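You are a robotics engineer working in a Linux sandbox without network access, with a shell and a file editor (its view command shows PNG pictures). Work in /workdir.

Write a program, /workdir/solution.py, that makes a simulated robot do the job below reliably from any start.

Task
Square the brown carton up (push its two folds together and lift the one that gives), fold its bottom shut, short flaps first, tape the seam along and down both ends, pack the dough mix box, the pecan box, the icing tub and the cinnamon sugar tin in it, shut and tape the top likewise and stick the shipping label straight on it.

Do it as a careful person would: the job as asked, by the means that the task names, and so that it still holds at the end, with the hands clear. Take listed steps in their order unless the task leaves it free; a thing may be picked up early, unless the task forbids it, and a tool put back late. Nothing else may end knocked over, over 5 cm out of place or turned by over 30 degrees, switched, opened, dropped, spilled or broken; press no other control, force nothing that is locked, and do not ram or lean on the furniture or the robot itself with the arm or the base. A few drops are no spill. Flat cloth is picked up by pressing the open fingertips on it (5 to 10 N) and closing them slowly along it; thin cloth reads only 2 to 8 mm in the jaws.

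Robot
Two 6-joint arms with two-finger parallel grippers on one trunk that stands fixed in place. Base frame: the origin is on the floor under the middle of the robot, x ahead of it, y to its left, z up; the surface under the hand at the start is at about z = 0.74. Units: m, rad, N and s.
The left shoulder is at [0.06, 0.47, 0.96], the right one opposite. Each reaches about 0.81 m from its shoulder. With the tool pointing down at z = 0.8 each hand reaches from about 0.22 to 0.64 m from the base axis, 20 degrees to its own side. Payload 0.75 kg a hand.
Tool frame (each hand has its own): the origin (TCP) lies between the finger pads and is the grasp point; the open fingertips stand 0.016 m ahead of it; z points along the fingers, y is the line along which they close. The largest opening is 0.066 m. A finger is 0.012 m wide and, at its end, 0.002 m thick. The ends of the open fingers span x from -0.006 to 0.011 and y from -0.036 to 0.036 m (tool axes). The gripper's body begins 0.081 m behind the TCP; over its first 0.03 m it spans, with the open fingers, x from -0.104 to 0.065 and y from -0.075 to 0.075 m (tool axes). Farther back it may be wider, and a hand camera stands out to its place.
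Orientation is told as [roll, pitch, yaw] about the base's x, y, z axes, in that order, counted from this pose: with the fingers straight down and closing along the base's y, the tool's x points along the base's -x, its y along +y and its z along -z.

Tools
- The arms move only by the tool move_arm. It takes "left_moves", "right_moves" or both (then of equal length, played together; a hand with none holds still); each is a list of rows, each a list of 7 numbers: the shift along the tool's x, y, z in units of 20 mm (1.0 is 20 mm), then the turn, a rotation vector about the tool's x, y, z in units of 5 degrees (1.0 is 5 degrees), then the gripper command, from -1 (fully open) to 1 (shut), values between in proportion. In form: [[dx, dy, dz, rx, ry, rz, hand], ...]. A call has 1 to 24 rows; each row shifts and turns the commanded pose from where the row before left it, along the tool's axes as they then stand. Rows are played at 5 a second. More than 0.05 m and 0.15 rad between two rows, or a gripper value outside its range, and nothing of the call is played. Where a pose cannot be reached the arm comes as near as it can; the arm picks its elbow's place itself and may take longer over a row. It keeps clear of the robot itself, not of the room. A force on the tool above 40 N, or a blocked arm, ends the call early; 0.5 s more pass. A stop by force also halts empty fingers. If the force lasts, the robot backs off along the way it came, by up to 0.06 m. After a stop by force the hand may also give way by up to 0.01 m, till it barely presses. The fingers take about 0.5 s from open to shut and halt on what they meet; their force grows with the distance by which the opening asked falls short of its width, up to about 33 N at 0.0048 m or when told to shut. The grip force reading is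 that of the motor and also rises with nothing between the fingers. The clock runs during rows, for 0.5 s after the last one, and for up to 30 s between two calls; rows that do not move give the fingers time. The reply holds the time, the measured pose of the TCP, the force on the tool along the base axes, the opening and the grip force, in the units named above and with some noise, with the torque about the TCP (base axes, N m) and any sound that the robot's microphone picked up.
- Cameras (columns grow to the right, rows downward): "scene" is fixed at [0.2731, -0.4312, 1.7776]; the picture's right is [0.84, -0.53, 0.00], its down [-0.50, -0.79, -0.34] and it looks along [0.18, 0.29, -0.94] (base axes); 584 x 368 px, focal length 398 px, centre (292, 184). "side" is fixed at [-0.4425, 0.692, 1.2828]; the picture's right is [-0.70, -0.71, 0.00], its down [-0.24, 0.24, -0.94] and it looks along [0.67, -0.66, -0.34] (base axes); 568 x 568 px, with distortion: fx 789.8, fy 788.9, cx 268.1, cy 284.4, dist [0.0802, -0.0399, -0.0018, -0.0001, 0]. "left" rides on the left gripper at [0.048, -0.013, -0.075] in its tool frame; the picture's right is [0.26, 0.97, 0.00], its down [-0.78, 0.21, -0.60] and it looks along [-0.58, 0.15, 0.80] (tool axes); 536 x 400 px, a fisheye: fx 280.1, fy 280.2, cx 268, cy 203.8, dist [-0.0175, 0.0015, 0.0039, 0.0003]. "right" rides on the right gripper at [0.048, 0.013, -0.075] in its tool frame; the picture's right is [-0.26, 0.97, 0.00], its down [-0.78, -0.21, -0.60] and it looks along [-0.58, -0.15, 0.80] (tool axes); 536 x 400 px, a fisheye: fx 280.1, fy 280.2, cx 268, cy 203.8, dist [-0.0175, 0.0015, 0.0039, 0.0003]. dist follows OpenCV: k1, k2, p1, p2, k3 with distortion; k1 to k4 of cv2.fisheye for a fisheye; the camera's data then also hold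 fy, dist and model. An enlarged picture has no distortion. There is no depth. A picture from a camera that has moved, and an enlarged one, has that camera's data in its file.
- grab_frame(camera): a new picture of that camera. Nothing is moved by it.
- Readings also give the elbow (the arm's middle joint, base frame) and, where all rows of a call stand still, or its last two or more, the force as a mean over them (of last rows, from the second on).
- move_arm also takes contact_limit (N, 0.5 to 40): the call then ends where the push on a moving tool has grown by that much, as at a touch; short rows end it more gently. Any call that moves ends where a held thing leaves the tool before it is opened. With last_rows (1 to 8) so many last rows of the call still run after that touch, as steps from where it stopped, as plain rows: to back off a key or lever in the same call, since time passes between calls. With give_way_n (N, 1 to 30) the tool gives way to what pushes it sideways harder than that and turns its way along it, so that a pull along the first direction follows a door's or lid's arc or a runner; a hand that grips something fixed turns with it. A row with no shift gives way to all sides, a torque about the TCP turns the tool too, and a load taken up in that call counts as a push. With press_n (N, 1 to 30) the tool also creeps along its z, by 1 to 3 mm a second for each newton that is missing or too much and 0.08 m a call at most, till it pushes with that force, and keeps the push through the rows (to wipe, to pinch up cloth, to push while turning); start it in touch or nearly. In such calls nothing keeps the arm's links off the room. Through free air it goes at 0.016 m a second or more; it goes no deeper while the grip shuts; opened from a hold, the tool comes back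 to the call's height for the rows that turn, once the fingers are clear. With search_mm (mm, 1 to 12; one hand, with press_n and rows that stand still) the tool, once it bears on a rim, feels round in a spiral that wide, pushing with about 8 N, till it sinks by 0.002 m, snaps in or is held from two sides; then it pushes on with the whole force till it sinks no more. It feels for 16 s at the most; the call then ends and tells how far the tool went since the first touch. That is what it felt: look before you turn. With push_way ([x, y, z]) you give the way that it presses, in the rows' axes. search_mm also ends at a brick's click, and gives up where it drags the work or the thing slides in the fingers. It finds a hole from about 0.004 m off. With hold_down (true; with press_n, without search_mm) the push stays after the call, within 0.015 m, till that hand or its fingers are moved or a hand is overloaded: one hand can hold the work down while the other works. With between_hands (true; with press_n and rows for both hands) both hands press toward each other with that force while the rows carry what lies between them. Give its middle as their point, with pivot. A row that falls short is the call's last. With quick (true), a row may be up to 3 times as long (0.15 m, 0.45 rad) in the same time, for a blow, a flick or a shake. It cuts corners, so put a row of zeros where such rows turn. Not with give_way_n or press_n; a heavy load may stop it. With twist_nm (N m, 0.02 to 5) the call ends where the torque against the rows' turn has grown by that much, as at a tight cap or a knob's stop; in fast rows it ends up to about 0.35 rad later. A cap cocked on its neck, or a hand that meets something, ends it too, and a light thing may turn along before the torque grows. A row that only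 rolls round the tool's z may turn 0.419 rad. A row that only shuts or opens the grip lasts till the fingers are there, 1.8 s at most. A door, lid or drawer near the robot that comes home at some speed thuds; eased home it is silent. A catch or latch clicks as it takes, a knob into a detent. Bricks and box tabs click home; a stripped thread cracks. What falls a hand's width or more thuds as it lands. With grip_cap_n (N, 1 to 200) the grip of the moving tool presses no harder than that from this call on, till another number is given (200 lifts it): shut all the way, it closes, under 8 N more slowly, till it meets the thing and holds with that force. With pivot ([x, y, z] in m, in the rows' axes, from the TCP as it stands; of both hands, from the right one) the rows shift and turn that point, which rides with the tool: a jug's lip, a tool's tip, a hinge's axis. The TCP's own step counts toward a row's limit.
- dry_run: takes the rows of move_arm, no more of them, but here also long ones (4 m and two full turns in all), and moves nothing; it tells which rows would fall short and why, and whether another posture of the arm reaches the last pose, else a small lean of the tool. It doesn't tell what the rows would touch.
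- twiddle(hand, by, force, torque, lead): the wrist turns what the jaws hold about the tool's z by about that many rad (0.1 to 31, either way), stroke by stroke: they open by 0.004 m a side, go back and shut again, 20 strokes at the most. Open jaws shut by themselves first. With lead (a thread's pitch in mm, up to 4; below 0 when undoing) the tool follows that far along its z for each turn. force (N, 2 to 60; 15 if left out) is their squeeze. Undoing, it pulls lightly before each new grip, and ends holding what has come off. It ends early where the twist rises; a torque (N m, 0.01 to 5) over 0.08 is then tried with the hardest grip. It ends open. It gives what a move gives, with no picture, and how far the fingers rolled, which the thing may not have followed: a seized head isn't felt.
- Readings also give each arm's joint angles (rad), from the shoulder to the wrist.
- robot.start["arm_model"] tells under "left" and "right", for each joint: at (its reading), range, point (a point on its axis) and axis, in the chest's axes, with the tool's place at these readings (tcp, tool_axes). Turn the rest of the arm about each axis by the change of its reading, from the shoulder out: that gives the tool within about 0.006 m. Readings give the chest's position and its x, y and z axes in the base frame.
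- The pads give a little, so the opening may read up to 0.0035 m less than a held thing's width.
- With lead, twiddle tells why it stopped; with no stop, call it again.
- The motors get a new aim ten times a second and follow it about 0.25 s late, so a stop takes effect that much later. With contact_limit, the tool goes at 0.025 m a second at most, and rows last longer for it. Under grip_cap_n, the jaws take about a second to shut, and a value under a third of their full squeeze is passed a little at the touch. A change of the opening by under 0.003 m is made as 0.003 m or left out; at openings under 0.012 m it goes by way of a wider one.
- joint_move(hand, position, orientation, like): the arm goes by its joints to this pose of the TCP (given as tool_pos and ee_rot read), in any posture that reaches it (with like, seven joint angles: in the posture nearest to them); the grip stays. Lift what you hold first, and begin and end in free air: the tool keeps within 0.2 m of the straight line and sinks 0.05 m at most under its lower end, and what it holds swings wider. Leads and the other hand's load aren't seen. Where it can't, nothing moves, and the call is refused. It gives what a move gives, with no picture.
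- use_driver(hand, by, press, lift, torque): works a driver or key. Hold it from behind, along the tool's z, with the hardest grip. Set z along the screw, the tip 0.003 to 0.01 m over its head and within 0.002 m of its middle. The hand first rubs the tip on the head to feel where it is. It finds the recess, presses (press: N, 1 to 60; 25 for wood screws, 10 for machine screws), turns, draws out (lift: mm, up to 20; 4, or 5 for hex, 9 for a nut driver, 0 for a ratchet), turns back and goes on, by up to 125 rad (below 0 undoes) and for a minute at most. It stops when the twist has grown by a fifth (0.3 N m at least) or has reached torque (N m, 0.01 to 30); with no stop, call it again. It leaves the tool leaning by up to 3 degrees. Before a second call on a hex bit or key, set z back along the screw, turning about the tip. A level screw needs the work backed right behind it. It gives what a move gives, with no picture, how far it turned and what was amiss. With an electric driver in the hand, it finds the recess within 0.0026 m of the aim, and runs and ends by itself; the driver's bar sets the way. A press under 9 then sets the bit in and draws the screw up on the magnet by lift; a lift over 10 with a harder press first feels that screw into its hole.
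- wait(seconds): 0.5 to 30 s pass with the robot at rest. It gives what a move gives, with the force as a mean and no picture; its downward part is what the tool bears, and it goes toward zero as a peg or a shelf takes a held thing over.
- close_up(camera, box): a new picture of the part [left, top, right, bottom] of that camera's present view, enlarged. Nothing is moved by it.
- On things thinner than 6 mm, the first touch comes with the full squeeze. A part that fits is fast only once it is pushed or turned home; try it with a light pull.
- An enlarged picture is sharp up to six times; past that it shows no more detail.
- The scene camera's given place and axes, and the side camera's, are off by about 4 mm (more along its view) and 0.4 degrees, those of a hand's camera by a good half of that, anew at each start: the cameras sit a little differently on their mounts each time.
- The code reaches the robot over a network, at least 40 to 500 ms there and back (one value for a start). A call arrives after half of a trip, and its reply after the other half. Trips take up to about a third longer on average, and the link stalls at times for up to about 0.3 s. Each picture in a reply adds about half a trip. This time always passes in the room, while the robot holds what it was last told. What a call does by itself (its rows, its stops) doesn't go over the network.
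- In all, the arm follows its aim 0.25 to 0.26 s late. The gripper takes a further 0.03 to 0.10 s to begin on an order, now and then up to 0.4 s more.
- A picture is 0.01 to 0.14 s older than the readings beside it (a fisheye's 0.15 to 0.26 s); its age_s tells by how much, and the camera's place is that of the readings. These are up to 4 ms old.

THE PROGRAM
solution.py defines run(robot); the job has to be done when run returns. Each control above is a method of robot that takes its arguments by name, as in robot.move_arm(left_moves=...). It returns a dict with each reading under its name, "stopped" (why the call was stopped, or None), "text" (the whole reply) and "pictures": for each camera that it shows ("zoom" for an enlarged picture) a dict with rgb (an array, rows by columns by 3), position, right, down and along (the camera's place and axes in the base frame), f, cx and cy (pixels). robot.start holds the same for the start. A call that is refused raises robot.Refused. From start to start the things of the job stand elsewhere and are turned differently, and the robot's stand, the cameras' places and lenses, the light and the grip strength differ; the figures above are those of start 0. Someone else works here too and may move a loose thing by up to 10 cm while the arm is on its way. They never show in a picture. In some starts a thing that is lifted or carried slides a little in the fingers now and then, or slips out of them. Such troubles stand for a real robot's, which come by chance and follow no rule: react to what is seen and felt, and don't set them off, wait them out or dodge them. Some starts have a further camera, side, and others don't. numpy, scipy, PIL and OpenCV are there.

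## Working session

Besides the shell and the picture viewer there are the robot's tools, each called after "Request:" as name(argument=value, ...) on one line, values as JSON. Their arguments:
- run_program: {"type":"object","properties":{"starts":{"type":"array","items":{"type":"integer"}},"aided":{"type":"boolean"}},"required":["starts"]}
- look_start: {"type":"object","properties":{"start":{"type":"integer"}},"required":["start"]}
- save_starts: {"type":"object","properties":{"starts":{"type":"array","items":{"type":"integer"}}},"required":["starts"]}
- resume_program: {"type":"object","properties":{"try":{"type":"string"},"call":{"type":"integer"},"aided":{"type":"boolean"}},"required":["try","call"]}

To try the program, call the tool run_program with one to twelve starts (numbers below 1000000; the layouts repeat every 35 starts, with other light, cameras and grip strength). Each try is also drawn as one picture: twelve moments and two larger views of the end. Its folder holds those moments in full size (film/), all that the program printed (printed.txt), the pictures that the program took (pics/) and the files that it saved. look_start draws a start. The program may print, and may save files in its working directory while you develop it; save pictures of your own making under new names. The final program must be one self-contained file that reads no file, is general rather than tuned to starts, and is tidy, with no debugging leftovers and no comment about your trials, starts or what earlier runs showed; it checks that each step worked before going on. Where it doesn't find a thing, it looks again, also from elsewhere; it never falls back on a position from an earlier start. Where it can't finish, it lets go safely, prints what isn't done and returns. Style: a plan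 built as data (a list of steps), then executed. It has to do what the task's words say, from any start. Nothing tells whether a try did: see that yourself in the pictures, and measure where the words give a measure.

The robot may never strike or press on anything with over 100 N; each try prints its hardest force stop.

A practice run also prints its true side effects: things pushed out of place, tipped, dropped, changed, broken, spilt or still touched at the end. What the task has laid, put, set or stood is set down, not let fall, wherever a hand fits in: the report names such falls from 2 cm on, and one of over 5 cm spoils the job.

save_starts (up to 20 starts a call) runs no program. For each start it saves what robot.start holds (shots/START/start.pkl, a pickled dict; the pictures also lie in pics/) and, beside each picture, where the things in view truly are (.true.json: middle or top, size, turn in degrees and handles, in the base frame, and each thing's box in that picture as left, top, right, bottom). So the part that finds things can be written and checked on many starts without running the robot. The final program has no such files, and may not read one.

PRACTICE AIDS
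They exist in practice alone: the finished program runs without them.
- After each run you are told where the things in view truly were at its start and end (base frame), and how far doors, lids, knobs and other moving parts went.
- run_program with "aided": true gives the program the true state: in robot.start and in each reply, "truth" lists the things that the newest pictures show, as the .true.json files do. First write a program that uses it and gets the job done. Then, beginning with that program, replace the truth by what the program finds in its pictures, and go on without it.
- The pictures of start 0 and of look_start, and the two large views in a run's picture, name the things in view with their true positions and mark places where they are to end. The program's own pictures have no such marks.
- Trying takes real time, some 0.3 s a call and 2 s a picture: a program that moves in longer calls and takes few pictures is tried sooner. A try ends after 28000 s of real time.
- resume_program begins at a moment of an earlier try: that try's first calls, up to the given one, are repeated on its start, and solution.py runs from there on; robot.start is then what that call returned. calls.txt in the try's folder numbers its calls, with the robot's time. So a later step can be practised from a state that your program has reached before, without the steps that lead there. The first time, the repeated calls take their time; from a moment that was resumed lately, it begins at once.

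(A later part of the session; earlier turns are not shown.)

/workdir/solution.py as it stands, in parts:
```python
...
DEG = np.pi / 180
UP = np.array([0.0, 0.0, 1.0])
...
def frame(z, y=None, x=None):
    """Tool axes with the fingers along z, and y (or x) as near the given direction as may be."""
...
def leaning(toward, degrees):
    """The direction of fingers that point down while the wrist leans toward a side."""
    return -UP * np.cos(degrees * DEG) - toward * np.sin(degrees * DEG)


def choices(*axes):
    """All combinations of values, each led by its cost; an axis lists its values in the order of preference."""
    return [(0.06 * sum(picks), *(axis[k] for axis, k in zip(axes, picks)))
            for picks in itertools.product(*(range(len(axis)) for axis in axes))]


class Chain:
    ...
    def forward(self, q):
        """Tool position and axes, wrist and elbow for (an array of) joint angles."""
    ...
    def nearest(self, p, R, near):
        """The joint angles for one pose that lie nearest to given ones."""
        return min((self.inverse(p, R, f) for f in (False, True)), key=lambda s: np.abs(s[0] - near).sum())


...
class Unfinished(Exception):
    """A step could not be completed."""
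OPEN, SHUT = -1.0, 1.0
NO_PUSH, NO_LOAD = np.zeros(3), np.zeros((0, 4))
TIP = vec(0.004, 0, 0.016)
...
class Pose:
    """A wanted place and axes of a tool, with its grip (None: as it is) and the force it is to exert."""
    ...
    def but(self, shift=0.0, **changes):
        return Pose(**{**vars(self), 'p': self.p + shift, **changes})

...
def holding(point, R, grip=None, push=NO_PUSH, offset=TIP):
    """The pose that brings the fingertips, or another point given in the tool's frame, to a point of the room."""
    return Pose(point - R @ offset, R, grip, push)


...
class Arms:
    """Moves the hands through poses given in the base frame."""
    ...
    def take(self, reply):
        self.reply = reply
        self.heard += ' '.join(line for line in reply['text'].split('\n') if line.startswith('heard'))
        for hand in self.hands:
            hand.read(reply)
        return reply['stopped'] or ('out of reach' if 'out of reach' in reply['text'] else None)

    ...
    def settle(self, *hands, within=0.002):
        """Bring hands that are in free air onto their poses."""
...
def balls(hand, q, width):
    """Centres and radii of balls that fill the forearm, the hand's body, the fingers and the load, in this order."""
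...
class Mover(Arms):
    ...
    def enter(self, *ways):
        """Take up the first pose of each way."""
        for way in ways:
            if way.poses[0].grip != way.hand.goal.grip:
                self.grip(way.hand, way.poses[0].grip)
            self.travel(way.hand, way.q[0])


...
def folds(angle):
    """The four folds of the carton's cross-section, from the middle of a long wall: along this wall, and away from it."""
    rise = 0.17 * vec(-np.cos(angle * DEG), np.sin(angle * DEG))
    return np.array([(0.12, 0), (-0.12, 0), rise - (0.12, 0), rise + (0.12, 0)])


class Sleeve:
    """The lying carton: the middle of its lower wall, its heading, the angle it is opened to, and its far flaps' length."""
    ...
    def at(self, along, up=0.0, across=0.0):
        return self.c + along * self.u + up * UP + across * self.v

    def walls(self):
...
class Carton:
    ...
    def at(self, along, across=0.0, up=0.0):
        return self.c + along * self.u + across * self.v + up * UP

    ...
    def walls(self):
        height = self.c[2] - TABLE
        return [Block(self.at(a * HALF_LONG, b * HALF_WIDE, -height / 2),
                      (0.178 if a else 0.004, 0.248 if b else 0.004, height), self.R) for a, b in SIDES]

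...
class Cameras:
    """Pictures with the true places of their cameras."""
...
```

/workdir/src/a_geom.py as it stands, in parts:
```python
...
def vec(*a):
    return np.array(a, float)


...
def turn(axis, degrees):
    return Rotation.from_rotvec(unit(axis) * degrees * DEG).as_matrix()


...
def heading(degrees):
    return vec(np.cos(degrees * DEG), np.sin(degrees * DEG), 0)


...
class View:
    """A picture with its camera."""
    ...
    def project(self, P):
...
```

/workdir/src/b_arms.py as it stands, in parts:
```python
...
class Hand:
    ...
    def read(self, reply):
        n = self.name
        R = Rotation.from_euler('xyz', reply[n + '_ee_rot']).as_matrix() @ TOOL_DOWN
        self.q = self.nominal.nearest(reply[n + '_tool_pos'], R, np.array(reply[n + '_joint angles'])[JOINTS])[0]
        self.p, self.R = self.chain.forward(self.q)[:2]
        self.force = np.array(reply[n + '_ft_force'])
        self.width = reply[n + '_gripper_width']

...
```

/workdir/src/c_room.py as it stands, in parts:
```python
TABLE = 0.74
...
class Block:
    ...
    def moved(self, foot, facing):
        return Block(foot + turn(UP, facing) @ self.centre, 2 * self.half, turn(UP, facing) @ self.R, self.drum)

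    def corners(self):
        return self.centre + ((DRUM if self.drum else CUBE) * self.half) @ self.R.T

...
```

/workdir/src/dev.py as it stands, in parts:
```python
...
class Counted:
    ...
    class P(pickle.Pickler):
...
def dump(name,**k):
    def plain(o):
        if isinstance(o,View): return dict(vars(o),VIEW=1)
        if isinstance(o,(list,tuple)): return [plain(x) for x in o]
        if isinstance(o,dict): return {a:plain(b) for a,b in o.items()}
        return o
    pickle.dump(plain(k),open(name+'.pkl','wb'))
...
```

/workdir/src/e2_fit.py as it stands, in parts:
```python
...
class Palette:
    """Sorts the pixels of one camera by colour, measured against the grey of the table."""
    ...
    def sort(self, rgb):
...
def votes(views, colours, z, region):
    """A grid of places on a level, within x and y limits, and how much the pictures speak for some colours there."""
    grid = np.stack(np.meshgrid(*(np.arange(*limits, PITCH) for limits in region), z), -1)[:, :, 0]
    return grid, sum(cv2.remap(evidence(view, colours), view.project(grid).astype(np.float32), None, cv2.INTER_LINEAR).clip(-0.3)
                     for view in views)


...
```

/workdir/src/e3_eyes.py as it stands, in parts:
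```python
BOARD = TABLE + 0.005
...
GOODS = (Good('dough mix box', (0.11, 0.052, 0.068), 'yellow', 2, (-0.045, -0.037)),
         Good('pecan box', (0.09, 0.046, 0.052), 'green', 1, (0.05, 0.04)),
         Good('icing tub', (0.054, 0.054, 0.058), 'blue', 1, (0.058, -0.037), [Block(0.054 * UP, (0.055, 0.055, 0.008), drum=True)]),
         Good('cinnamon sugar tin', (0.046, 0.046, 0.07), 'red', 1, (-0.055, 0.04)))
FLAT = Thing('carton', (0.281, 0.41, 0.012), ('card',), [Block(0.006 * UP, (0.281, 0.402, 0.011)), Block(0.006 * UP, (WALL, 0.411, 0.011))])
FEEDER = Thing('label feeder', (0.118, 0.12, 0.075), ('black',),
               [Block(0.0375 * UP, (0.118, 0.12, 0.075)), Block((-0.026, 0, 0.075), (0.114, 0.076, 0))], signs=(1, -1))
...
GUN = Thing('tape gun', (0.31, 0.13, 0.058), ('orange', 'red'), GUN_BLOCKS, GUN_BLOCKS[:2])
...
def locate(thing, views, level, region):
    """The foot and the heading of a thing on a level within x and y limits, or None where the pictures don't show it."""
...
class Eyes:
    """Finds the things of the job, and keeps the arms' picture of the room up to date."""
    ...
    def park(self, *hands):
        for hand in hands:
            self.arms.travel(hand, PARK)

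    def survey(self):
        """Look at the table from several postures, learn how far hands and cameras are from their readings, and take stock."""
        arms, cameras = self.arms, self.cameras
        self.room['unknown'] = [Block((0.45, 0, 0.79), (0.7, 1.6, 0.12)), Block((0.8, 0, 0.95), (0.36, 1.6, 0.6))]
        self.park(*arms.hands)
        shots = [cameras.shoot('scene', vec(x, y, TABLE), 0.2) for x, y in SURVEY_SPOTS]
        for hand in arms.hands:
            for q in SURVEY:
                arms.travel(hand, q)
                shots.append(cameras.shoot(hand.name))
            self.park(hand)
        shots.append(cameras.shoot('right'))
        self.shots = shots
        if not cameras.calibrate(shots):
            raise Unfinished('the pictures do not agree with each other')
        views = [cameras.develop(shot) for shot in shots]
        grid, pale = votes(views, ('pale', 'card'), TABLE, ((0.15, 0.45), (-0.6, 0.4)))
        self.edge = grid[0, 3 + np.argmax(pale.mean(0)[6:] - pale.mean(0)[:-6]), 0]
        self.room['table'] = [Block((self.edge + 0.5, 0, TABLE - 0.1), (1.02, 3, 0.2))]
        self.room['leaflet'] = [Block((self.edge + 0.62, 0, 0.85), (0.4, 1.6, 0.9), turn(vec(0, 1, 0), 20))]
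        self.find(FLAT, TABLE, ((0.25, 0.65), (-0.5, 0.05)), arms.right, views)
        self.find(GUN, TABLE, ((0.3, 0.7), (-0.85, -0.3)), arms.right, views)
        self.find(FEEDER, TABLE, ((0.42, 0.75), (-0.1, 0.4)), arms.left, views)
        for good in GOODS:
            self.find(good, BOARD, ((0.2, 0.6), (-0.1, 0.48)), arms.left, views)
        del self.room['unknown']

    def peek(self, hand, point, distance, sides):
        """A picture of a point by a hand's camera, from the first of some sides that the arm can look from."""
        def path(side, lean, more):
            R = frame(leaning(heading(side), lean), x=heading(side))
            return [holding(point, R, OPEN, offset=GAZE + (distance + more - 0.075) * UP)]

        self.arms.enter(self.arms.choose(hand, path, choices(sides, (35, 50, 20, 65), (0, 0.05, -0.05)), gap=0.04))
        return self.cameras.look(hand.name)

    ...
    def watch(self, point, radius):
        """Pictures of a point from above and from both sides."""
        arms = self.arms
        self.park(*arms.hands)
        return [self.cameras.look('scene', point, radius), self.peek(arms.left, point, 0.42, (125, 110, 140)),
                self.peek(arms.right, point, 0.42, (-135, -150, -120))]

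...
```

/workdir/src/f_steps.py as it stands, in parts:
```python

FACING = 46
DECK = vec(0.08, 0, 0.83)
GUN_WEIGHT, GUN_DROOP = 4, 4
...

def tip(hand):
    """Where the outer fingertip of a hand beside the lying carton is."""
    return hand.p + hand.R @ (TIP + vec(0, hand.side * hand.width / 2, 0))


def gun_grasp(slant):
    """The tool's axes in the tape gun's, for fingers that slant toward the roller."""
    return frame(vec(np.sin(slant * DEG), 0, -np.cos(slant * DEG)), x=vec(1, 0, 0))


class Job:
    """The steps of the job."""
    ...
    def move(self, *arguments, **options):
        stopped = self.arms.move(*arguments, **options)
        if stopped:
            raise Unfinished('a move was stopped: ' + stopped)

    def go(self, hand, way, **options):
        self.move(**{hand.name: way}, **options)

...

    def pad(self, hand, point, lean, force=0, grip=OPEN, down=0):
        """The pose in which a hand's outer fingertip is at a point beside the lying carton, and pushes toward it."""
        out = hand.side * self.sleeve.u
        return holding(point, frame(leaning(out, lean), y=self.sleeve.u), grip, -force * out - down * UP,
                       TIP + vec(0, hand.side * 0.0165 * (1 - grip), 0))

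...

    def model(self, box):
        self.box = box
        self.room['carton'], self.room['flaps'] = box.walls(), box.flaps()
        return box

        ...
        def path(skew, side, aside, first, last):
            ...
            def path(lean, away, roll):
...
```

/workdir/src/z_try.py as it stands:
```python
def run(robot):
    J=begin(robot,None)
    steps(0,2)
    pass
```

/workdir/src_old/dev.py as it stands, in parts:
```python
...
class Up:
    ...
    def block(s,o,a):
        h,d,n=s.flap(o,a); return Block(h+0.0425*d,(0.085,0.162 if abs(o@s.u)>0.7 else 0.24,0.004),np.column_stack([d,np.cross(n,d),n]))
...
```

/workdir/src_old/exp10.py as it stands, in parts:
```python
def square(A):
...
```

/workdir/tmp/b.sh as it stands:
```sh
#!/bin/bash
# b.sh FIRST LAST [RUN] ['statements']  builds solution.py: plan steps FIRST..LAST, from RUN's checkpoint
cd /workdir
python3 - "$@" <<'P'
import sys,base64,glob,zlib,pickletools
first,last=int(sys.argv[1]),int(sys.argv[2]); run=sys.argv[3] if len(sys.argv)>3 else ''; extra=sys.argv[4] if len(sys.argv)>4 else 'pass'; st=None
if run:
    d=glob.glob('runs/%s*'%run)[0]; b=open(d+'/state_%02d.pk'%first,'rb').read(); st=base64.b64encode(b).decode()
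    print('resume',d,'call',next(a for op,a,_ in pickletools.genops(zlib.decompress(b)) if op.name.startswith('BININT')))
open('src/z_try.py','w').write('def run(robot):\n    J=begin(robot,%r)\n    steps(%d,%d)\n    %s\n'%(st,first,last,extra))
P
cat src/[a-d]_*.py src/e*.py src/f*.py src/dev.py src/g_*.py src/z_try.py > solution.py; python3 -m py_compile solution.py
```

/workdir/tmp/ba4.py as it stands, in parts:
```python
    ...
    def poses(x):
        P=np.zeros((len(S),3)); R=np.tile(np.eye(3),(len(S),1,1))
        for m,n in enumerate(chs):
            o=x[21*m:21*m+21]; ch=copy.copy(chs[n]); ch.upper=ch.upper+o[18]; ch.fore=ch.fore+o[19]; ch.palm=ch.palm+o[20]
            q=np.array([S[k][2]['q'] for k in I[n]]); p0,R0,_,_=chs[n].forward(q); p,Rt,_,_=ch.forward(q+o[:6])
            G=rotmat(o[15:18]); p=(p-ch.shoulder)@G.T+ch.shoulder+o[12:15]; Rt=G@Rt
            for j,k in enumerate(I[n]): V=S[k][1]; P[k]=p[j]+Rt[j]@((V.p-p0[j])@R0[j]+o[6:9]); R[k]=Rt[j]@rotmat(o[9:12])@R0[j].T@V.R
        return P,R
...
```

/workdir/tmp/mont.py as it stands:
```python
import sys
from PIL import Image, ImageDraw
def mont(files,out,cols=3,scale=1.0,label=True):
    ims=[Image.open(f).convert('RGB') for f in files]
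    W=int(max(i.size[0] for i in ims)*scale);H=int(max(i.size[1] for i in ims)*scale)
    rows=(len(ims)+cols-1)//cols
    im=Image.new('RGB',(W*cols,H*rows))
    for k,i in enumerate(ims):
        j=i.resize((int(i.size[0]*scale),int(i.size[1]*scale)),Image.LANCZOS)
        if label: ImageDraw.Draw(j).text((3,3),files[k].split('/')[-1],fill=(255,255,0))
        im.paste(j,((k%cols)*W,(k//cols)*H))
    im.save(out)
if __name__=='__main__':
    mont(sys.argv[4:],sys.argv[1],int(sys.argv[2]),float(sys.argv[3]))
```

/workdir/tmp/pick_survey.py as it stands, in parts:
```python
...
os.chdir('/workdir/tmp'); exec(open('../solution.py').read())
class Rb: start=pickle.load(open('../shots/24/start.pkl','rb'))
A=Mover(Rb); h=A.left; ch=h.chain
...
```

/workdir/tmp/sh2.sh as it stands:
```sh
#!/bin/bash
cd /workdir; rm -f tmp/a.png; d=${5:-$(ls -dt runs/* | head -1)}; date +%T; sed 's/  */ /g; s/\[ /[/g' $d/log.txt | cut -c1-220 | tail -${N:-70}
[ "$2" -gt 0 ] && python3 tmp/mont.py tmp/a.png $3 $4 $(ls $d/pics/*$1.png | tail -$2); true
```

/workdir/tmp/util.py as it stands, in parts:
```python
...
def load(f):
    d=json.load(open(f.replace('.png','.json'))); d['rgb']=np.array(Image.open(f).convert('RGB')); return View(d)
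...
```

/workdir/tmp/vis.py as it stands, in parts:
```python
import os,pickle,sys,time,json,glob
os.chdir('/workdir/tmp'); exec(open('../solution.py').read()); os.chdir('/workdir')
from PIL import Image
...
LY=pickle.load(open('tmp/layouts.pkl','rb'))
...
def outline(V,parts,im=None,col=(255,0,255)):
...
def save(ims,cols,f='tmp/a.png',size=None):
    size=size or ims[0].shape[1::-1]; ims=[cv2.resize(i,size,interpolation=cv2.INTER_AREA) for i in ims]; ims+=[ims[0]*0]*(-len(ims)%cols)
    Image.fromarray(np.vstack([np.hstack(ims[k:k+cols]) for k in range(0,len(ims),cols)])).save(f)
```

```bash
cd /workdir && tmp/sh2.sh zoom 3 3 0.8
```

```text
18:21:58
== 0 look round #0
calib 3848 0.9423076923076923 0.11839519978907985
 carton [0.3835 -0.0953 -1.9 ] 0.93 0.03
 tape gun [0.4765 -0.4923 -5.9 ] 0.89 0.05
 label feeder [0.5545 0.1713 -8.7 ] 0.90 0.08
 dough mix box [0.3987 0.3778 -73.8 ] 0.82 0.07
 pecan box [0.3344 0.2618 -71.9 ] 0.83 0.09
 icing tub [0.3048 0.3761 0. ] 0.82 0.20
 cinnamon sugar tin [0.4264 0.2655 0. ] 0.86 0.06
 cal l [-1.1 -0.5 -0.1 2.5 -0.1 -2.5] r [1.2 -0.1 0.1 -2.9 -2. -1.9] edge 0.235
== 1 open the carton #81
unfold l (0.025, np.float64(0.13), 25) m1.23 q[40 31 90 25 48 23] | r (0.025, np.float64(0.13), 20) m1.98 q[17 14 115 29 48 4]
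floor 0.004130410695113773 0.0016577223098642735
k3 0.4106 [-0.2902 0.0088] #102 |l e[-1 0 1] F[-8 10 5] w66 |r e[-2 0 0] F[-8 -6 3] w66 BOX382,-10,742/y-92/t0
k4 0.4109 [-0.2906 0.0087] #103 |r e[-2 0 0] F[-6 -24 6] w66 
k5 0.4078 [-0.2858 0.0443] #104 |r e[-6 4 -3] F[0 -20 -4] w66 BOX381,-10,742/y-93/t0 lw14
k6 0.4062 [-0.291 0.0462] #105 |l e[-4 -7 5] F[6 13 4] w10 |r e[-3 -2 -1] F[0 -18 -4] w66 BOX379,-16,742/y-92/t0
k7 0.4064 [-0.2887 0.0667] #106 |r e[-5 -1 -3] F[-1 -17 -8] w66 BOX379,-16,748/y-92/t3 lw15
k8 0.4072 [-0.289 0.0888] #107 |l e[2 3 4] F[-12 27 14] w10 |r e[-4 -4 -2] F[-2 -16 -6] w66 BOX382,-20,756/y-93/t7 lw13
k9 0.4100 [-0.29 0.1228] #108 |l e[14 17 3] F[-12 28 16] w8 |r e[3 -13 -2] F[-2 -16 -4] w66 BOX392,-23,775/y-93/t16
UNF a move was stopped: stopped in row 5 (left hand): the force on the tool passed its limit at 40 N (the readings are from after the stop); the commanded pose is now the measured one @ [1085, 1014] ['unfold', 'move']
failed #111 |l e[0 0 0] F[2 -2 2] w8 |r e[0 0 0] F[1 -2 4] w66 BOX404,-35,782/y-94/t20
```

```bash
cd /workdir && cat > tmp/inv.py <<'E'
exec(open('/workdir/tmp/vis.py').read())
INV={}
for s in range(35):
    S=pickle.load(open(f'shots/{s}/start.pkl','rb')); W=[]
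    for n in ('scene','side'):
        if n in S['pictures']:
            V=View(S['pictures'][n]); V.masks=Palette([V]).sort(V.rgb); W.append(V)
    T=LY[s]; T={t['name']:t for t in T} if isinstance(T,list) else T; P={}
    for th,lev,reg in [(FLAT,TABLE,((.25,.65),(-.5,.05))),(FEEDER,TABLE,((.45,.75),(-.1,.4))),(GUN,TABLE,((.3,.7),(-.85,-.3)))]+[(g,BOARD,((.2,.6),(-.1,.48))) for g in GOODS]:
        t=T.get('brown carton' if th is FLAT else th.name)
        if th is FEEDER and not t and 'shipping label' in T:
            t=dict(T['shipping label']); t['centre']=np.array(t['centre'])+0.026*heading(t['yaw']+90)
        if t:
            f=t['yaw']+(90 if th in (FLAT,FEEDER) else 0); P[th.name]=(vec(*t['centre'][:2],lev)-(th is FLAT)*0.085*heading(f+90),f)
        else:
            P[th.name]=locate(th,W,lev,reg) or locate(th,W[:1],lev,reg)
    grid,pale=votes(W[:1],('pale','card'),TABLE,((0.15,0.45),(-0.6,0.4))); P['edge']=grid[0,3+np.argmax(pale.mean(0)[6:]-pale.mean(0)[:-6]),0]
    INV[s]=P; c,f=P['carton']; u,v=heading(f+90),heading(f); o=''
    for th in (GUN,FEEDER,*GOODS):
        if P[th.name] is None: o+=' NO '+th.name; continue
        pts=np.concatenate([b.moved(*P[th.name]).corners() for b in th.blocks[:1]])-c; gap=np.abs(pts@u).min()-0.205
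        if gap<0.075: o+=' %s %d(%d..%d)'%(th.name[:4],gap*1000,(pts@v).min()*1000,(pts@v).max()*1000)
    print(s,'e%.2f'%P['edge'],np.round(c[:2],2),round(f),o)
pickle.dump(INV,open('tmp/inv.pkl','wb'))
E
python3 tmp/inv.py
```

```text
0 e0.25 [ 0.46 -0.32] 0  tape 73(2..110) labe 65(70..189)
1 e0.22 [ 0.37 -0.23] -2  tape 42(57..166) labe 0(80..235) peca 30(-102..-53) cinn 31(-9..35)
2 e0.27 [ 0.46 -0.27] 0  tape 64(-1..106) labe 65(70..189) doug 49(-167..-88)
3 e0.26 [ 0.46 -0.17] 1  tape 24(-6..103) peca 54(-129..-80) cinn 54(-36..9)
4 e0.27 [ 0.43 -0.1 ] -1  tape 72(41..151) peca 39(-106..-54) cinn 31(-15..30)
5 e0.28 [ 0.48 -0.21] -12  tape 68(71..180) peca 53(-248..-187) cinn 69(-147..-101)
6 e0.23 [ 0.41 -0.12] 0  tape 63(2..111) labe 65(71..189) peca 41(-131..-80) cinn 45(-36..8)
7 e0.25 [ 0.5  -0.24] -11  doug 49(-275..-217) icin 52(-183..-130)
8 e0.26 [ 0.45 -0.28] -14  tape 15(66..176)
9 e0.30 [ 0.48 -0.23] 5  tape -4(31..140)
10 e0.22 [ 0.4  -0.27] -36  tape 10(212..322) labe 58(-121..43) doug -37(-344..-247) icin 10(-231..-177)
11 e0.21 [ 0.41 -0.22] 0  tape 68(0..108) labe 65(71..189) peca 13(-106..-47) cinn 26(-5..39)
12 e0.22 [ 0.43 -0.25] -15  tape 54(98..208) peca 5(-242..-176) cinn 30(-138..-92)
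13 e0.28 [ 0.46 -0.23] 13  tape 12(-34..74) labe 31(170..307)
14 e0.22 [ 0.4  -0.31] 17  tape 37(-24..84) labe 30(170..327)
15 e0.22 [ 0.41 -0.27] 0  tape 57(8..116) labe 65(71..189) peca 41(-131..-80) cinn 45(-36..8)
16 e0.25 [ 0.44 -0.16] 9  labe 29(173..293)
17 e0.27 [ 0.46 -0.17] 0  tape 64(2..111) labe 65(70..189)
18 e0.28 [ 0.44 -0.35] -5  tape 39(72..182) labe 70(49..203)
19 e0.32 [ 0.47 -0.24] -7  tape 31(67..176)
20 e0.22 [ 0.44 -0.27] 5  tape 22(-64..44) labe 19(96..239)
21 e0.23 [ 0.39 -0.14] 11  tape 65(-55..53)
22 e0.27 [ 0.45 -0.29] 22  tape 68(-93..15) labe -9(191..357)
23 e0.22 [ 0.41 -0.24] -25  tape 23(125..234) doug 48(-301..-183)
24 e0.22 [ 0.38 -0.09] -2  labe 0(95..227)
25 e0.21 [ 0.38 -0.24] -13  tape 22(92..202) peca 43(-172..-96)
26 e0.21 [ 0.45 -0.19] -8  tape 39(-14..94) peca 39(-216..-142)
27 e0.32 [ 0.51 -0.12] 0  tape 61(3..113) labe 65(70..189)
28 e0.21 [ 0.42 -0.25] -10  tape 22(79..188)
29 e0.29 [ 0.46 -0.26] -6  tape 24(70..179)
30 e0.38 [ 0.53 -0.28] 19  labe 9(170..326) cinn 69(76..121)
31 e0.27 [ 0.53 -0.3 ] 22  tape 20(-151..-41) labe -11(120..269)
32 e0.20 [ 0.36 -0.28] 5  tape 54(0..109) labe 22(183..309)
33 e0.27 [ 0.45 -0.21] 1  tape 65(-1..107) labe 53(85..204)
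34 e0.29 [ 0.47 -0.31] 5 
```

```bash
cd /workdir && python3 - <<'E'
s=open('src/f_steps.py').read()
a=s.index('    def pad(self'); b=s.index('    def model(self')
s=s[:a]+'''    def pad(self, hand, point, lean, force=0, down=0):
        """The pose in which an open hand's outer fingertip is at a point beside the lying carton, and pushes toward it."""
        out = hand.side * self.sleeve.u
        return holding(point, frame(leaning(out, lean), y=self.sleeve.u), OPEN, -force * out - down * UP, outer_tip(hand))

    def unfold(self):
        """Push the two outer folds together, and lift the one that gives till the carton is square."""
        arms, left, right, sleeve = self.arms, self.left, self.right, self.sleeve
        floor = {left: 0, right: 0}
        beside = np.concatenate([block.corners() for thing in (FEEDER, *GOODS) for block in self.room[thing.name]]) - sleeve.c
        needed = max([0] + [0.14 + p[2] - p @ sleeve.u for p in beside if abs(p @ sleeve.v) < 0.15])

        def backstop(across, early, shift, first):
            def pose(along, up, lean, force=0):
                return self.pad(left, sleeve.at(0.12 + along, up + floor[left], across), max(lean, first), force)

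            def stage(g, lean, part, force):
                wall = 0.066 * np.cos(lean * DEG) - (0.066 * np.sin(lean * DEG) - 0.002) / np.tan(g * DEG) + 0.004 / np.sin(g * DEG)
                return pose(max(wall, 0) - early - part * (shift - early), 0.002 * (g > 14), lean, force)

            return ([pose(0.008, 0.09, 0), pose(0.008, 0.01, 0), pose(0.006, 0, 0), pose(0, 0, 0, 4), pose(-early, -0.001, 24, 4),
                     pose(-early, -0.001, 24, 22)] + [stage(*values) for values in UNFOLDING])

        def lifter(across, early, shift, first):
            def pose(along, up, force=0, down=0, lean=first):
                return self.pad(right, sleeve.at(along, up + floor[right], across), lean, force, down)

            def stage(g, _, part, force):
                along, up = folds(g)[2] + (0, 0.004) if g < 50 else corner_grip(g)
                return pose(along - early - part * (shift - early), up, force, -1 if g < 50 else 4, first if g < 20 else 20)

            height = (0.007, 0.009, 0.005)[self.attempt % 3]
            return ([pose(-0.299, 0.09), pose(-0.299, 0.01), pose(-0.297, height), pose(-0.29, height, 4),
                     pose(-0.29 - early, height, 4), pose(-0.29 - early, height, 22)] + [stage(*values) for values in UNFOLDING])

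        found, rules = [], dict(ignore=('carton', 'table'), gap=0.01)
        shifts = np.clip(sleeve.c[1] + 0.17, needed, 0.13), needed, needed + 0.06
        for cost, *shared in choices((0, -0.025, 0.025, -0.048, 0.048), (0, 0.015, 0.03), shifts):
            lefts = arms.ways(left, backstop, [(c, *shared, lean) for c, lean in choices((24, 16, 8, 34, 45))], **rules)
            rights = arms.ways(right, lifter, [(c, *shared, lean) for c, lean in choices((20, 12))], **rules)
            if lefts and rights:
                found.append((lefts[0].merit + rights[0].merit - cost, lefts[0], rights[0]))
        if not found:
            raise Unfinished('there is no room for the hands at the folds')
        ways = max(found, key=lambda entry: entry[0])[1:]
        note('unfold', *ways)
        arms.enter(*ways)
        self.move(*(way.poses[1] for way in ways), step=0.015)
        arms.settle(left, right)
        for hand in arms.hands:
            if arms.feel(hand, -UP, 0.024) is None:
                raise Unfinished('the table is not felt beside the carton')
            floor[hand] = tip(hand)[2] - TABLE
        log('floor', floor[left], floor[right])
        paths = backstop(*ways[0].option), lifter(*ways[1].option)
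        self.move(*(path[2] for path in paths), step=0.005)
        arms.settle(right, within=0.001)
        for k in range(3, len(paths[0])):
            self.move(*(path[k] for path in paths), step=0.003 if k < 6 else 0.006, spin=3)
            see('k%d %.4f %s' % (k, np.linalg.norm(tip(left) - tip(right)), (tip(right) - sleeve.c) @ np.column_stack([sleeve.u, UP])), None)
        self.across = ways[0].option[0]
        self.sleeve = Sleeve(sleeve.at((tip(right) - sleeve.c) @ sleeve.u - corner_grip(UNFOLDING[-1][0])[0]), sleeve.facing, 90)
        self.room['carton'] = self.sleeve.walls()

    def overbend(self):
        """Bend the opened carton past square and hold it there, so that it springs back to square."""
        left, right, sleeve = self.left, self.right, self.sleeve

        def pose(g, down=0, lift=0.0):
            along, up = corner_grip(g)
            return self.pad(right, sleeve.at(along, up + lift, self.across), 20, 0, down)

        self.go(right, pose(90, 12), step=0.004)
        see('press')
        self.go(left, left.goal.but(0.015 * sleeve.u + 0.1 * UP, push=NO_PUSH), step=0.012)
        self.park(left)
        for g in (100, 110, 120, 128, 135):
            self.go(right, pose(g, 10), step=0.006)
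            see('g%d' % g, None)
        self.arms.take(self.arms.robot.wait(seconds=8))
        see('held')
        self.go(right, [pose(g) for g in (125, 112, 100, 90)] + [pose(82, 0, 0.012), pose(78, 0, 0.06)], step=0.008)
        self.sleeve = self.eyes.lying(sleeve)

'''+s[b:]
a=s.index('def tip(hand)'); b=s.index('def gun_grasp')
s=s[:a]+'''def outer_tip(hand):
    """The fingertip of an open hand that is the farther from the other hand, in the tool's frame."""
    return TIP + vec(0, hand.side * 0.033, 0)


def tip(hand):
    return hand.p + hand.R @ outer_tip(hand)


def corner_grip(angle):
    """Where the right hand's outer fingertip is when the inner one lies on top of the carton, opened to an angle."""
    along, up = folds(angle)[2]
    return along + min(0.0186 / np.tan(angle * DEG) - 0.004 / np.sin(angle * DEG), 0.0025), up - 0.0146


'''+s[b:]
s=s.replace("FACING = 46\n","""# The angle opened, the left hand's lean, the part of the carton's shift that is done, and the push.
UNFOLDING = (14, 24, 0, 22), (24, 34, 0.2, 18), (36, 45, 0.6, 14), (48, 55, 0.9, 10), (60, 55, 1, 7), (75, 55, 1, 4), (88, 55, 1, 2)
FACING = 46
""")
open('src/f_steps.py','w').write(s)
E
cat > tmp/off.py <<'E'
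# offline kinematic run over layouts:  [S='[..]'] [V=1] python3 tmp/off.py 'statements'   (J has the layout's inventory)
import sys,pickle,os,time
os.chdir('/workdir/tmp'); open('log.txt','w').close()
exec(open('../solution.py').read())
VERB=int(os.environ.get('V',0)); OUT=[]
def log(*a):
    if VERB: print(*a)
    elif a and str(a[0]).startswith('   ') and os.environ.get('WHY'): OUT.append('\n'+' '.join(map(str,a)))
def see(*a,**k): pass
tell=see
def note(tag,*ways): OUT.append(tag+' '+','.join('%s%.1f'%(str(tuple(round(float(x),3) if isinstance(x,float) else x for x in w.option)).replace(' ',''),w.merit) for w in ways))
APART=[9,'']
def put(h,pose,q):
    h.goal,h.goal_q,h.p,h.R,h.q=pose,q,pose.p,pose.R,q; h.width=max(0,(1-pose.grip)*0.033)
def play(A,paths,**o):
    for k in range(len(next(iter(paths.values())))):
        for h,P in paths.items():
            q,room=h.chain.nearest(P[k].p,P[k].R,h.q)
            if room<0.02 or abs(q[4])<0.12 or np.abs(q-h.q).max()>0.7: OUT.append('!%s room%.2f q%s'%(h.name[0],room,np.round(q/DEG).astype(int)))
            put(h,P[k],q)
        (a,ra),(b,rb)=(balls(h,h.q,h.width) for h in A.hands)
        d=(np.linalg.norm(a[:,None]-b,axis=-1)-ra[:,None]-rb).min()
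        if d<APART[0]: APART[:]=d,OUT[-1].split()[0] if OUT else ''
def jump(A,h,q):
    p,R,_,_=h.chain.forward(q); put(h,Pose(p,R,h.goal.grip),q); return True
def feel(A,h,w,m,*a,**k):
    A.go(h,h.goal.but(w*m*0.42)); return m*0.42
Arms.play=play; Arms.jump=jump; Arms.take=lambda A,r:None; Arms.feel=feel
class Rb:
    start=pickle.load(open('../shots/24/start.pkl','rb'))
    def wait(**k): pass
Cameras.look=lambda *a,**k:None
def lying(E,prior): E.watch(prior.at(0,0.08),0.3); E.room['carton']=prior.walls(); return prior
def standing(E,prior,*a,**k): E.watch(prior.c-0.03*UP,0.3); return prior
def find(E,thing,*a,**k):
    f=E.places[thing.name]; E.room[thing.name]=[b.moved(*f) for b in thing.blocks]; return f
Eyes.lying=lying; Eyes.standing=standing; Eyes.find=find
INV=pickle.load(open('inv.pkl','rb'))
for s in eval(os.environ.get('S','range(35)')):
    OUT.clear(); APART[:]=9,''; t=time.time(); J=Job(Rb); E=J.eyes; E.places=dict(INV[s]); E.edge=max(E.places.pop('edge'),E.places['carton'][0][0]-0.21)
    E.places.setdefault('tape gun',None); E.places['tape gun']=E.places['tape gun'] or (vec(0.5,-0.7,TABLE),0)
    E.furnish(); J.park(*J.arms.hands)
    for th in (FLAT,GUN,FEEDER,*GOODS): E.find(th)
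    foot,facing=E.places['carton']; J.sleeve=Sleeve(foot+0.085*heading(facing+90),facing,2)
    try: exec(sys.argv[1])
    except Unfinished as e: OUT.append('UNF '+str(e))
    print(s,' '.join(OUT)[:int(os.environ.get('W',300))],'|%.0f %s %.0fs'%(APART[0]*1000,APART[1],time.time()-t))
E
python3 - <<'E'
p='/workdir/src/e3_eyes.py'; s=open(p).read()
a=s.index("        self.room['table'] ="); b=s.index("        self.find(FLAT")
body=s[a:b]; s=s[:a]+"        self.furnish()\n"+s[b:]
s=s.replace("    def peek(self",'''    def furnish(self):
        """Put the table into the room, and keep the arms from its far part, where the leaflet stands."""
'''+body+"\n    def peek(self")
open(p,'w').write(s)
E
tmp/b.sh 0 2; python3 tmp/off.py 'J.unfold(); J.overbend(); OUT.append(str(np.round(J.sleeve.c[:2],2)))'
```

```text
0 UNF there is no room for the hands at the folds |9000  0s
1 UNF there is no room for the hands at the folds |9000  0s
2 UNF there is no room for the hands at the folds |9000  0s
3 unfold (-0.048,0.03,0.101,16)0.9,(-0.048,0.03,0.101,20)2.0 [ 0.46 -0.18] |198 unfold 1s
4 unfold (-0.048,0.03,0.13,8)0.9,(-0.048,0.03,0.13,20)2.0 [ 0.43 -0.14] |198 unfold 1s
5 UNF there is no room for the hands at the folds |9000  0s
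6 unfold (0.048,0.03,0.11,8)1.7,(0.048,0.03,0.11,12)0.9 [ 0.41 -0.15] |198 unfold 1s
7 UNF there is no room for the hands at the folds |9000  0s
8 UNF there is no room for the hands at the folds |9000  0s
9 unfold (-0.048,0,0.06,24)1.5,(-0.048,0,0.06,20)2.0 [ 0.48 -0.21] |198 unfold 0s
10 UNF there is no room for the hands at the folds |9000  0s
11 UNF there is no room for the hands at the folds |9000  0s
12 UNF there is no room for the hands at the folds |9000  0s
13 UNF there is no room for the hands at the folds |9000  0s
14 UNF there is no room for the hands at the folds |9000  0s
15 UNF there is no room for the hands at the folds |9000  0s
16 unfold (0,0,0.096,24)2.0,(0,0,0.096,20)2.0 [ 0.45 -0.17] |198 unfold 1s
17 unfold (-0.048,0,0.085,24)2.0,(-0.048,0,0.085,20)2.0 [ 0.46 -0.17] |198 unfold 1s
18 UNF there is no room for the hands at the folds |9000  0s
19 UNF there is no room for the hands at the folds |9000  0s
20 UNF there is no room for the hands at the folds |9000  0s
21 unfold (0.048,0.015,0.11,16)1.9,(0.048,0.015,0.11,20)2.0 [ 0.39 -0.17] |198 unfold 1s
22 UNF there is no room for the hands at the folds |9000  0s
23 UNF there is no room for the hands at the folds |9000  0s
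24 unfold (-0.025,0,0.13,24)2.0,(-0.025,0,0.13,20)2.0 [ 0.38 -0.14] |198 unfold 1s
25 unfold (-0.048,0.015,0.093,16)1.3,(-0.048,0.015,0.093,20)2.0 [ 0.38 -0.24] |198 unfold 0s
26 unfold (-0.025,0,0.062,24)1.4,(-0.025,0,0.062,12)1.9 [ 0.46 -0.17] |198 unfold 0s
27 unfold (-0.048,0.015,0.09,16)1.9,(-0.048,0.015,0.09,20)2.0 [ 0.51 -0.12] |198 unfold 0s
28 UNF there is no room for the hands at the folds |9000  0s
29 UNF there is no room for the hands at the folds |9000  0s
30 UNF there is no room for the hands at the folds |9000  0s
31 UNF there is no room for the hands at the folds |9000  0s
32 unfold (-0.025,0,0.06,24)1.7,(-0.025,0,0.06,20)2.0 [ 0.36 -0.26] |198 unfold 1s
33 unfold (-0.048,0,0.043,24)1.6,(-0.048,0,0.043,20)2.0 [ 0.45 -0.17] |198 unfold 0s
34 UNF there is no room for the hands at the folds |9000  0s
```

```bash
cd /workdir && python3 - <<'E'
s=open('src/f_steps.py').read()
a=s.index('    def pad(self'); b=s.index("        if not found:\n            raise Unfinished('there is no room")
s=s[:a]+'''    def pad(self, hand, point, lean, force=0, down=0, yaw=0):
        """The pose in which an open hand's outer fingertip is at a point beside the lying carton, and pushes toward it."""
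        u = self.sleeve.u
        R = turn(UP, yaw) @ frame(leaning(hand.side * u, lean), y=u)
        return holding(point, R, OPEN, -hand.side * force * u - down * UP, outer_tip(hand))

    def unfold(self):
        """Push the two outer folds together, and lift the one that gives till the carton is square."""
        arms, left, right, sleeve = self.arms, self.left, self.right, self.sleeve
        floor = {left: 0, right: 0}
        beside = np.concatenate([block.corners() for thing in (FEEDER, *GOODS) for block in self.room[thing.name]]) - sleeve.c
        needed = max([0] + [0.13 + p[2] - p @ sleeve.u for p in beside if abs(p @ sleeve.v) < 0.15])

        def backstop(across, early, shift, first, yaw):
            def pose(along, up, lean, force=0):
                return self.pad(left, sleeve.at(0.12 + along, up + floor[left], across), max(lean, first), force, 0, yaw)

            def stage(g, lean, part, force):
                inward, rise = 0.066 * heading(max(lean, first))[:2] * (np.cos(yaw * DEG), 1)
                held_off = max(0, inward - (rise - 0.002) / np.tan(g * DEG) + 0.004 / np.sin(g * DEG))
                return pose(held_off - moved(early, shift, g, part), 0.002 * (g > 14), lean, force)

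            return ([pose(0.008, 0.09, 0), pose(0.008, 0.01, 0), pose(0.006, 0, 0), pose(0, 0, 0, 4), pose(-early, -0.001, 24, 4),
                     pose(-early, -0.001, 24, 22)] + [stage(*values) for values in UNFOLDING])

        def lifter(across, early, shift, first):
            def pose(along, up, force=0, down=0, lean=first):
                return self.pad(right, sleeve.at(along, up + floor[right], across), lean, force, down)

            def stage(g, _, part, force):
                along, up = folds(g)[2] + (0, 0.004) if g < 50 else corner_grip(g)
                return pose(along - moved(early, shift, g, part), up, force, -1 if g < 50 else 4, first if g < 20 else 20)

            height = (0.007, 0.009, 0.005)[self.attempt % 3]
            return ([pose(-0.299, 0.09), pose(-0.299, 0.01), pose(-0.297, height), pose(-0.29, height, 4),
                     pose(-0.29 - early, height, 4), pose(-0.29 - early, height, 22)] + [stage(*values) for values in UNFOLDING])

        def moved(early, shift, g, part):
            late = min(0.03, max(0, shift - early))
            return early + part * max(0, shift - early - late) + np.interp(g, (48, 88), (0, late))

        found, rules = [], dict(ignore=('carton', 'table'), gap=0.01)
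        shifts = np.clip(sleeve.c[1] + 0.17, needed, 0.13), needed, needed + 0.03, needed + 0.06
        for cost, *shared in choices((0, -0.025, 0.025, -0.048, 0.048), (0, 0.015, 0.03), shifts):
            rights = arms.ways(right, lifter, [(c, *shared, lean) for c, lean in choices((20, 12))], **rules)
            options = choices((24, 16, 34, 8, 45, 55), (0, 15, 30, 45))
            lefts = rights and arms.ways(left, backstop, [(c, *shared, *own) for c, *own in options], **rules)
            if lefts:
                found.append((lefts[0].merit + rights[0].merit - cost, lefts[0], rights[0]))
'''+s[b:]
open('src/f_steps.py','w').write(s)
E
tmp/b.sh 0 2; python3 tmp/off.py 'J.unfold(); J.overbend(); OUT.append(str(np.round(J.sleeve.c[:2],2)))'
```

```text
0 unfold (-0.048,0,0.02,45,45)0.5,(-0.048,0,0.02,20)2.0 [ 0.46 -0.26] |195 unfold 2s
1 UNF there is no room for the hands at the folds |9000  2s
2 UNF there is no room for the hands at the folds |9000  2s
3 UNF there is no room for the hands at the folds |9000  1s
4 unfold (-0.048,0.03,0.13,8,0)0.8,(-0.048,0.03,0.13,20)2.0 [ 0.43 -0.14] |198 unfold 3s
5 unfold (-0.025,0,0.075,34,30)1.1,(-0.025,0,0.075,20)2.0 [ 0.49 -0.2 ] |196 unfold 2s
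6 unfold (-0.048,0.03,0.13,8,15)0.8,(-0.048,0.03,0.13,20)2.0 [ 0.41 -0.16] |197 unfold 2s
7 unfold (-0.048,0,0.019,55,15)1.0,(-0.048,0,0.019,20)2.0 [ 0.51 -0.17] |197 unfold 2s
8 unfold (-0.048,0,0.03,45,30)1.3,(-0.048,0,0.03,20)2.0 [ 0.46 -0.22] |196 unfold 2s
9 unfold (-0.048,0,0.03,34,0)1.9,(-0.048,0,0.03,20)2.0 [ 0.47 -0.18] |198 unfold 1s
10 UNF there is no room for the hands at the folds |9000  1s
11 UNF there is no room for the hands at the folds |9000  2s
12 UNF there is no room for the hands at the folds |9000  1s
13 UNF there is no room for the hands at the folds |9000  0s
14 unfold (-0.048,0,0.0,45,30)1.3,(-0.048,0,0.0,20)2.0 [ 0.38 -0.23] |196 unfold 1s
15 UNF there is no room for the hands at the folds |9000  2s
16 unfold (0,0,0.096,24,0)2.0,(0,0,0.096,20)2.0 [ 0.45 -0.17] |198 unfold 2s
17 unfold (-0.048,0,0.085,24,0)2.0,(-0.048,0,0.085,20)2.0 [ 0.46 -0.17] |198 unfold 2s
18 unfold (-0.048,0,0.03,55,15)0.7,(-0.048,0,0.03,20)2.0 [ 0.45 -0.29] |197 unfold 2s
19 unfold (-0.025,0,0.06,34,15)0.6,(-0.025,0,0.06,20)2.0 [ 0.48 -0.22] |197 unfold 2s
20 UNF there is no room for the hands at the folds |9000  0s
21 unfold (0.048,0.015,0.11,16,0)1.9,(0.048,0.015,0.11,20)2.0 [ 0.39 -0.17] |198 unfold 2s
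22 unfold (0,0,0.0,55,30)1.2,(0,0,0.0,20)2.0 [ 0.42 -0.21] |196 unfold 2s
23 unfold (-0.048,0,0.06,45,30)1.3,(-0.048,0,0.06,20)1.6 [ 0.42 -0.21] |196 unfold 2s
24 unfold (-0.025,0,0.13,24,0)2.0,(-0.025,0,0.13,20)2.0 [ 0.38 -0.14] |198 unfold 3s
25 unfold (-0.048,0.015,0.083,16,0)1.0,(-0.048,0.015,0.083,20)2.0 [ 0.39 -0.23] |198 unfold 2s
26 unfold (-0.025,0,0.041,34,0)1.6,(-0.025,0,0.041,12)1.9 [ 0.46 -0.15] |198 unfold 1s
27 unfold (-0.048,0.015,0.13,16,15)1.9,(-0.048,0.015,0.13,20)2.0 [ 0.51 -0.16] |197 unfold 2s
28 unfold (0,0,0.06,34,15)0.9,(0,0,0.06,20)2.0 [ 0.42 -0.23] |197 unfold 2s
29 unfold (-0.048,0,0.06,34,15)1.2,(-0.048,0,0.06,20)2.0 [ 0.47 -0.24] |197 unfold 2s
30 unfold (-0.048,0,0.015,45,30)0.8,(-0.048,0,0.015,20)2.0 [ 0.51 -0.21] |196 unfold 1s
31 UNF there is no room for the hands at the folds |9000  1s
32 unfold (0,0,0.03,34,0)1.8,(0,0,0.03,20)2.0 [ 0.36 -0.23] |198 unfold 2s
33 unfold (-0.048,0,0.09,24,0)2.0,(-0.048,0,0.09,20)2.0 [ 0.45 -0.22] |198 unfold 2s
34 unfold (-0.025,0,0.0,55,45)0.7,(-0.025,0,0.0,20)2.0 [ 0.46 -0.22] |195 unfold 2s
```

```bash
cd /workdir && S='[0,1,2,3,4,6,10,11,12,13,15,18,20,31,34]' python3 tmp/off.py 'for g in GOODS: J.room[g.name]=[]
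J.unfold(); J.overbend(); OUT.append(str(np.round(J.sleeve.c[:2],2)))'; cat > tmp/t8.py <<'E'
exec(open('/workdir/tmp/vis.py').read())
INV=pickle.load(open('tmp/inv.pkl','rb')); ims=[]
for s in (1,3,9,10,13,20,31,23):
    S=pickle.load(open(f'shots/{s}/start.pkl','rb')); V=View(S['pictures']['scene']); P=INV[s]
    im=outline(V,[b.moved(*P[t.name]).corners() for t in (FLAT,GUN,FEEDER) for b in t.blocks])
    ys,xs=np.meshgrid(np.arange(0.3,-0.75,-0.0022),np.arange(0.8,0.15,-0.0022))
    im=cv2.remap(im,V.project(np.dstack([xs,ys,xs*0+0.76])).astype(np.float32),None,cv2.INTER_LINEAR); cv2.putText(im,str(s),(3,18),0,0.7,(255,0,255),2); ims.append(im)
save(ims,4)
E
python3 tmp/t8.py
```

```text
0 unfold (-0.048,0,0.02,55,15)1.1,(-0.048,0,0.02,20)2.0 [ 0.46 -0.26] |197 unfold 2s
1 unfold (-0.048,0,0.04,24,0)2.0,(-0.048,0,0.04,20)2.0 [ 0.37 -0.18] |198 unfold 2s
2 unfold (-0.048,0,0.02,34,15)1.5,(-0.048,0,0.02,20)2.0 [ 0.46 -0.2 ] |197 unfold 2s
3 unfold (-0.048,0,0.087,24,0)2.0,(-0.048,0,0.087,20)2.0 [ 0.46 -0.17] |198 unfold 1s
4 unfold (0,0,0.13,24,0)2.0,(0,0,0.13,20)2.0 [ 0.43 -0.14] |198 unfold 2s
6 unfold (0,0,0.13,24,0)2.0,(0,0,0.13,20)2.0 [ 0.41 -0.16] |198 unfold 2s
10 UNF there is no room for the hands at the folds |9000  1s
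11 unfold (-0.048,0,0.08,24,0)2.0,(-0.048,0,0.08,20)2.0 [ 0.41 -0.21] |198 unfold 2s
12 unfold (-0.048,0.015,0.002,45,30)0.8,(-0.048,0.015,0.002,20)2.0 [ 0.45 -0.18] |196 unfold 2s
13 UNF there is no room for the hands at the folds |9000  0s
15 unfold (-0.048,0,0.08,34,0)1.7,(-0.048,0,0.08,20)2.0 [ 0.41 -0.26] |198 unfold 2s
18 unfold (-0.048,0,0.03,55,15)0.7,(-0.048,0,0.03,20)2.0 [ 0.45 -0.29] |197 unfold 1s
20 unfold (0.048,0,0.037,45,15)0.6,(0.048,0,0.037,12)1.3 [ 0.43 -0.22] |197 unfold 0s
31 UNF there is no room for the hands at the folds |9000  1s
34 unfold (-0.048,0,0.0,55,0)1.2,(-0.048,0,0.0,20)2.0 [ 0.46 -0.22] |198 unfold 1s
```

View /workdir/tmp/a.png

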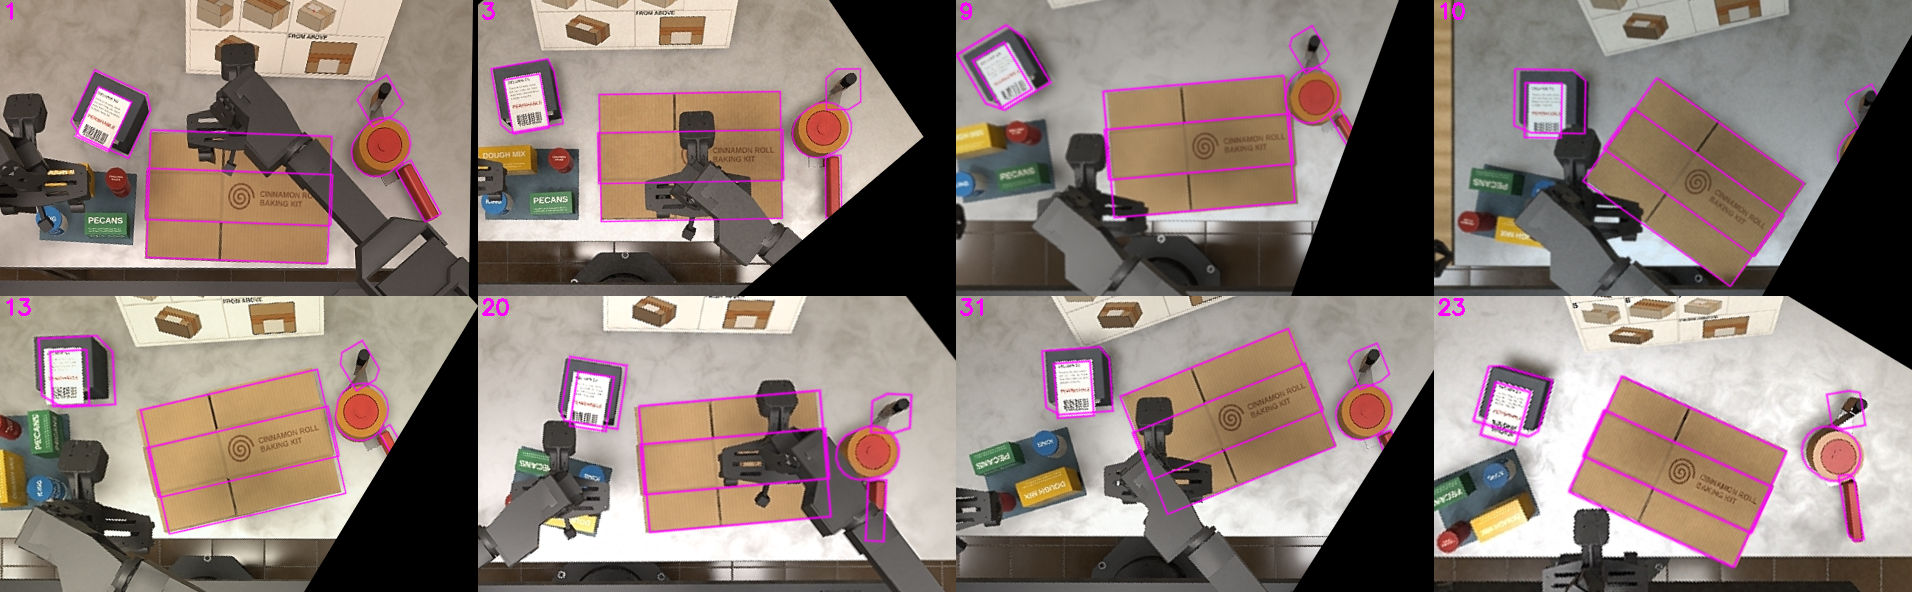

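```bash
cd /workdir && tmp/b.sh 1 2 091
```

```text
resume runs/091_start24 call 81
```

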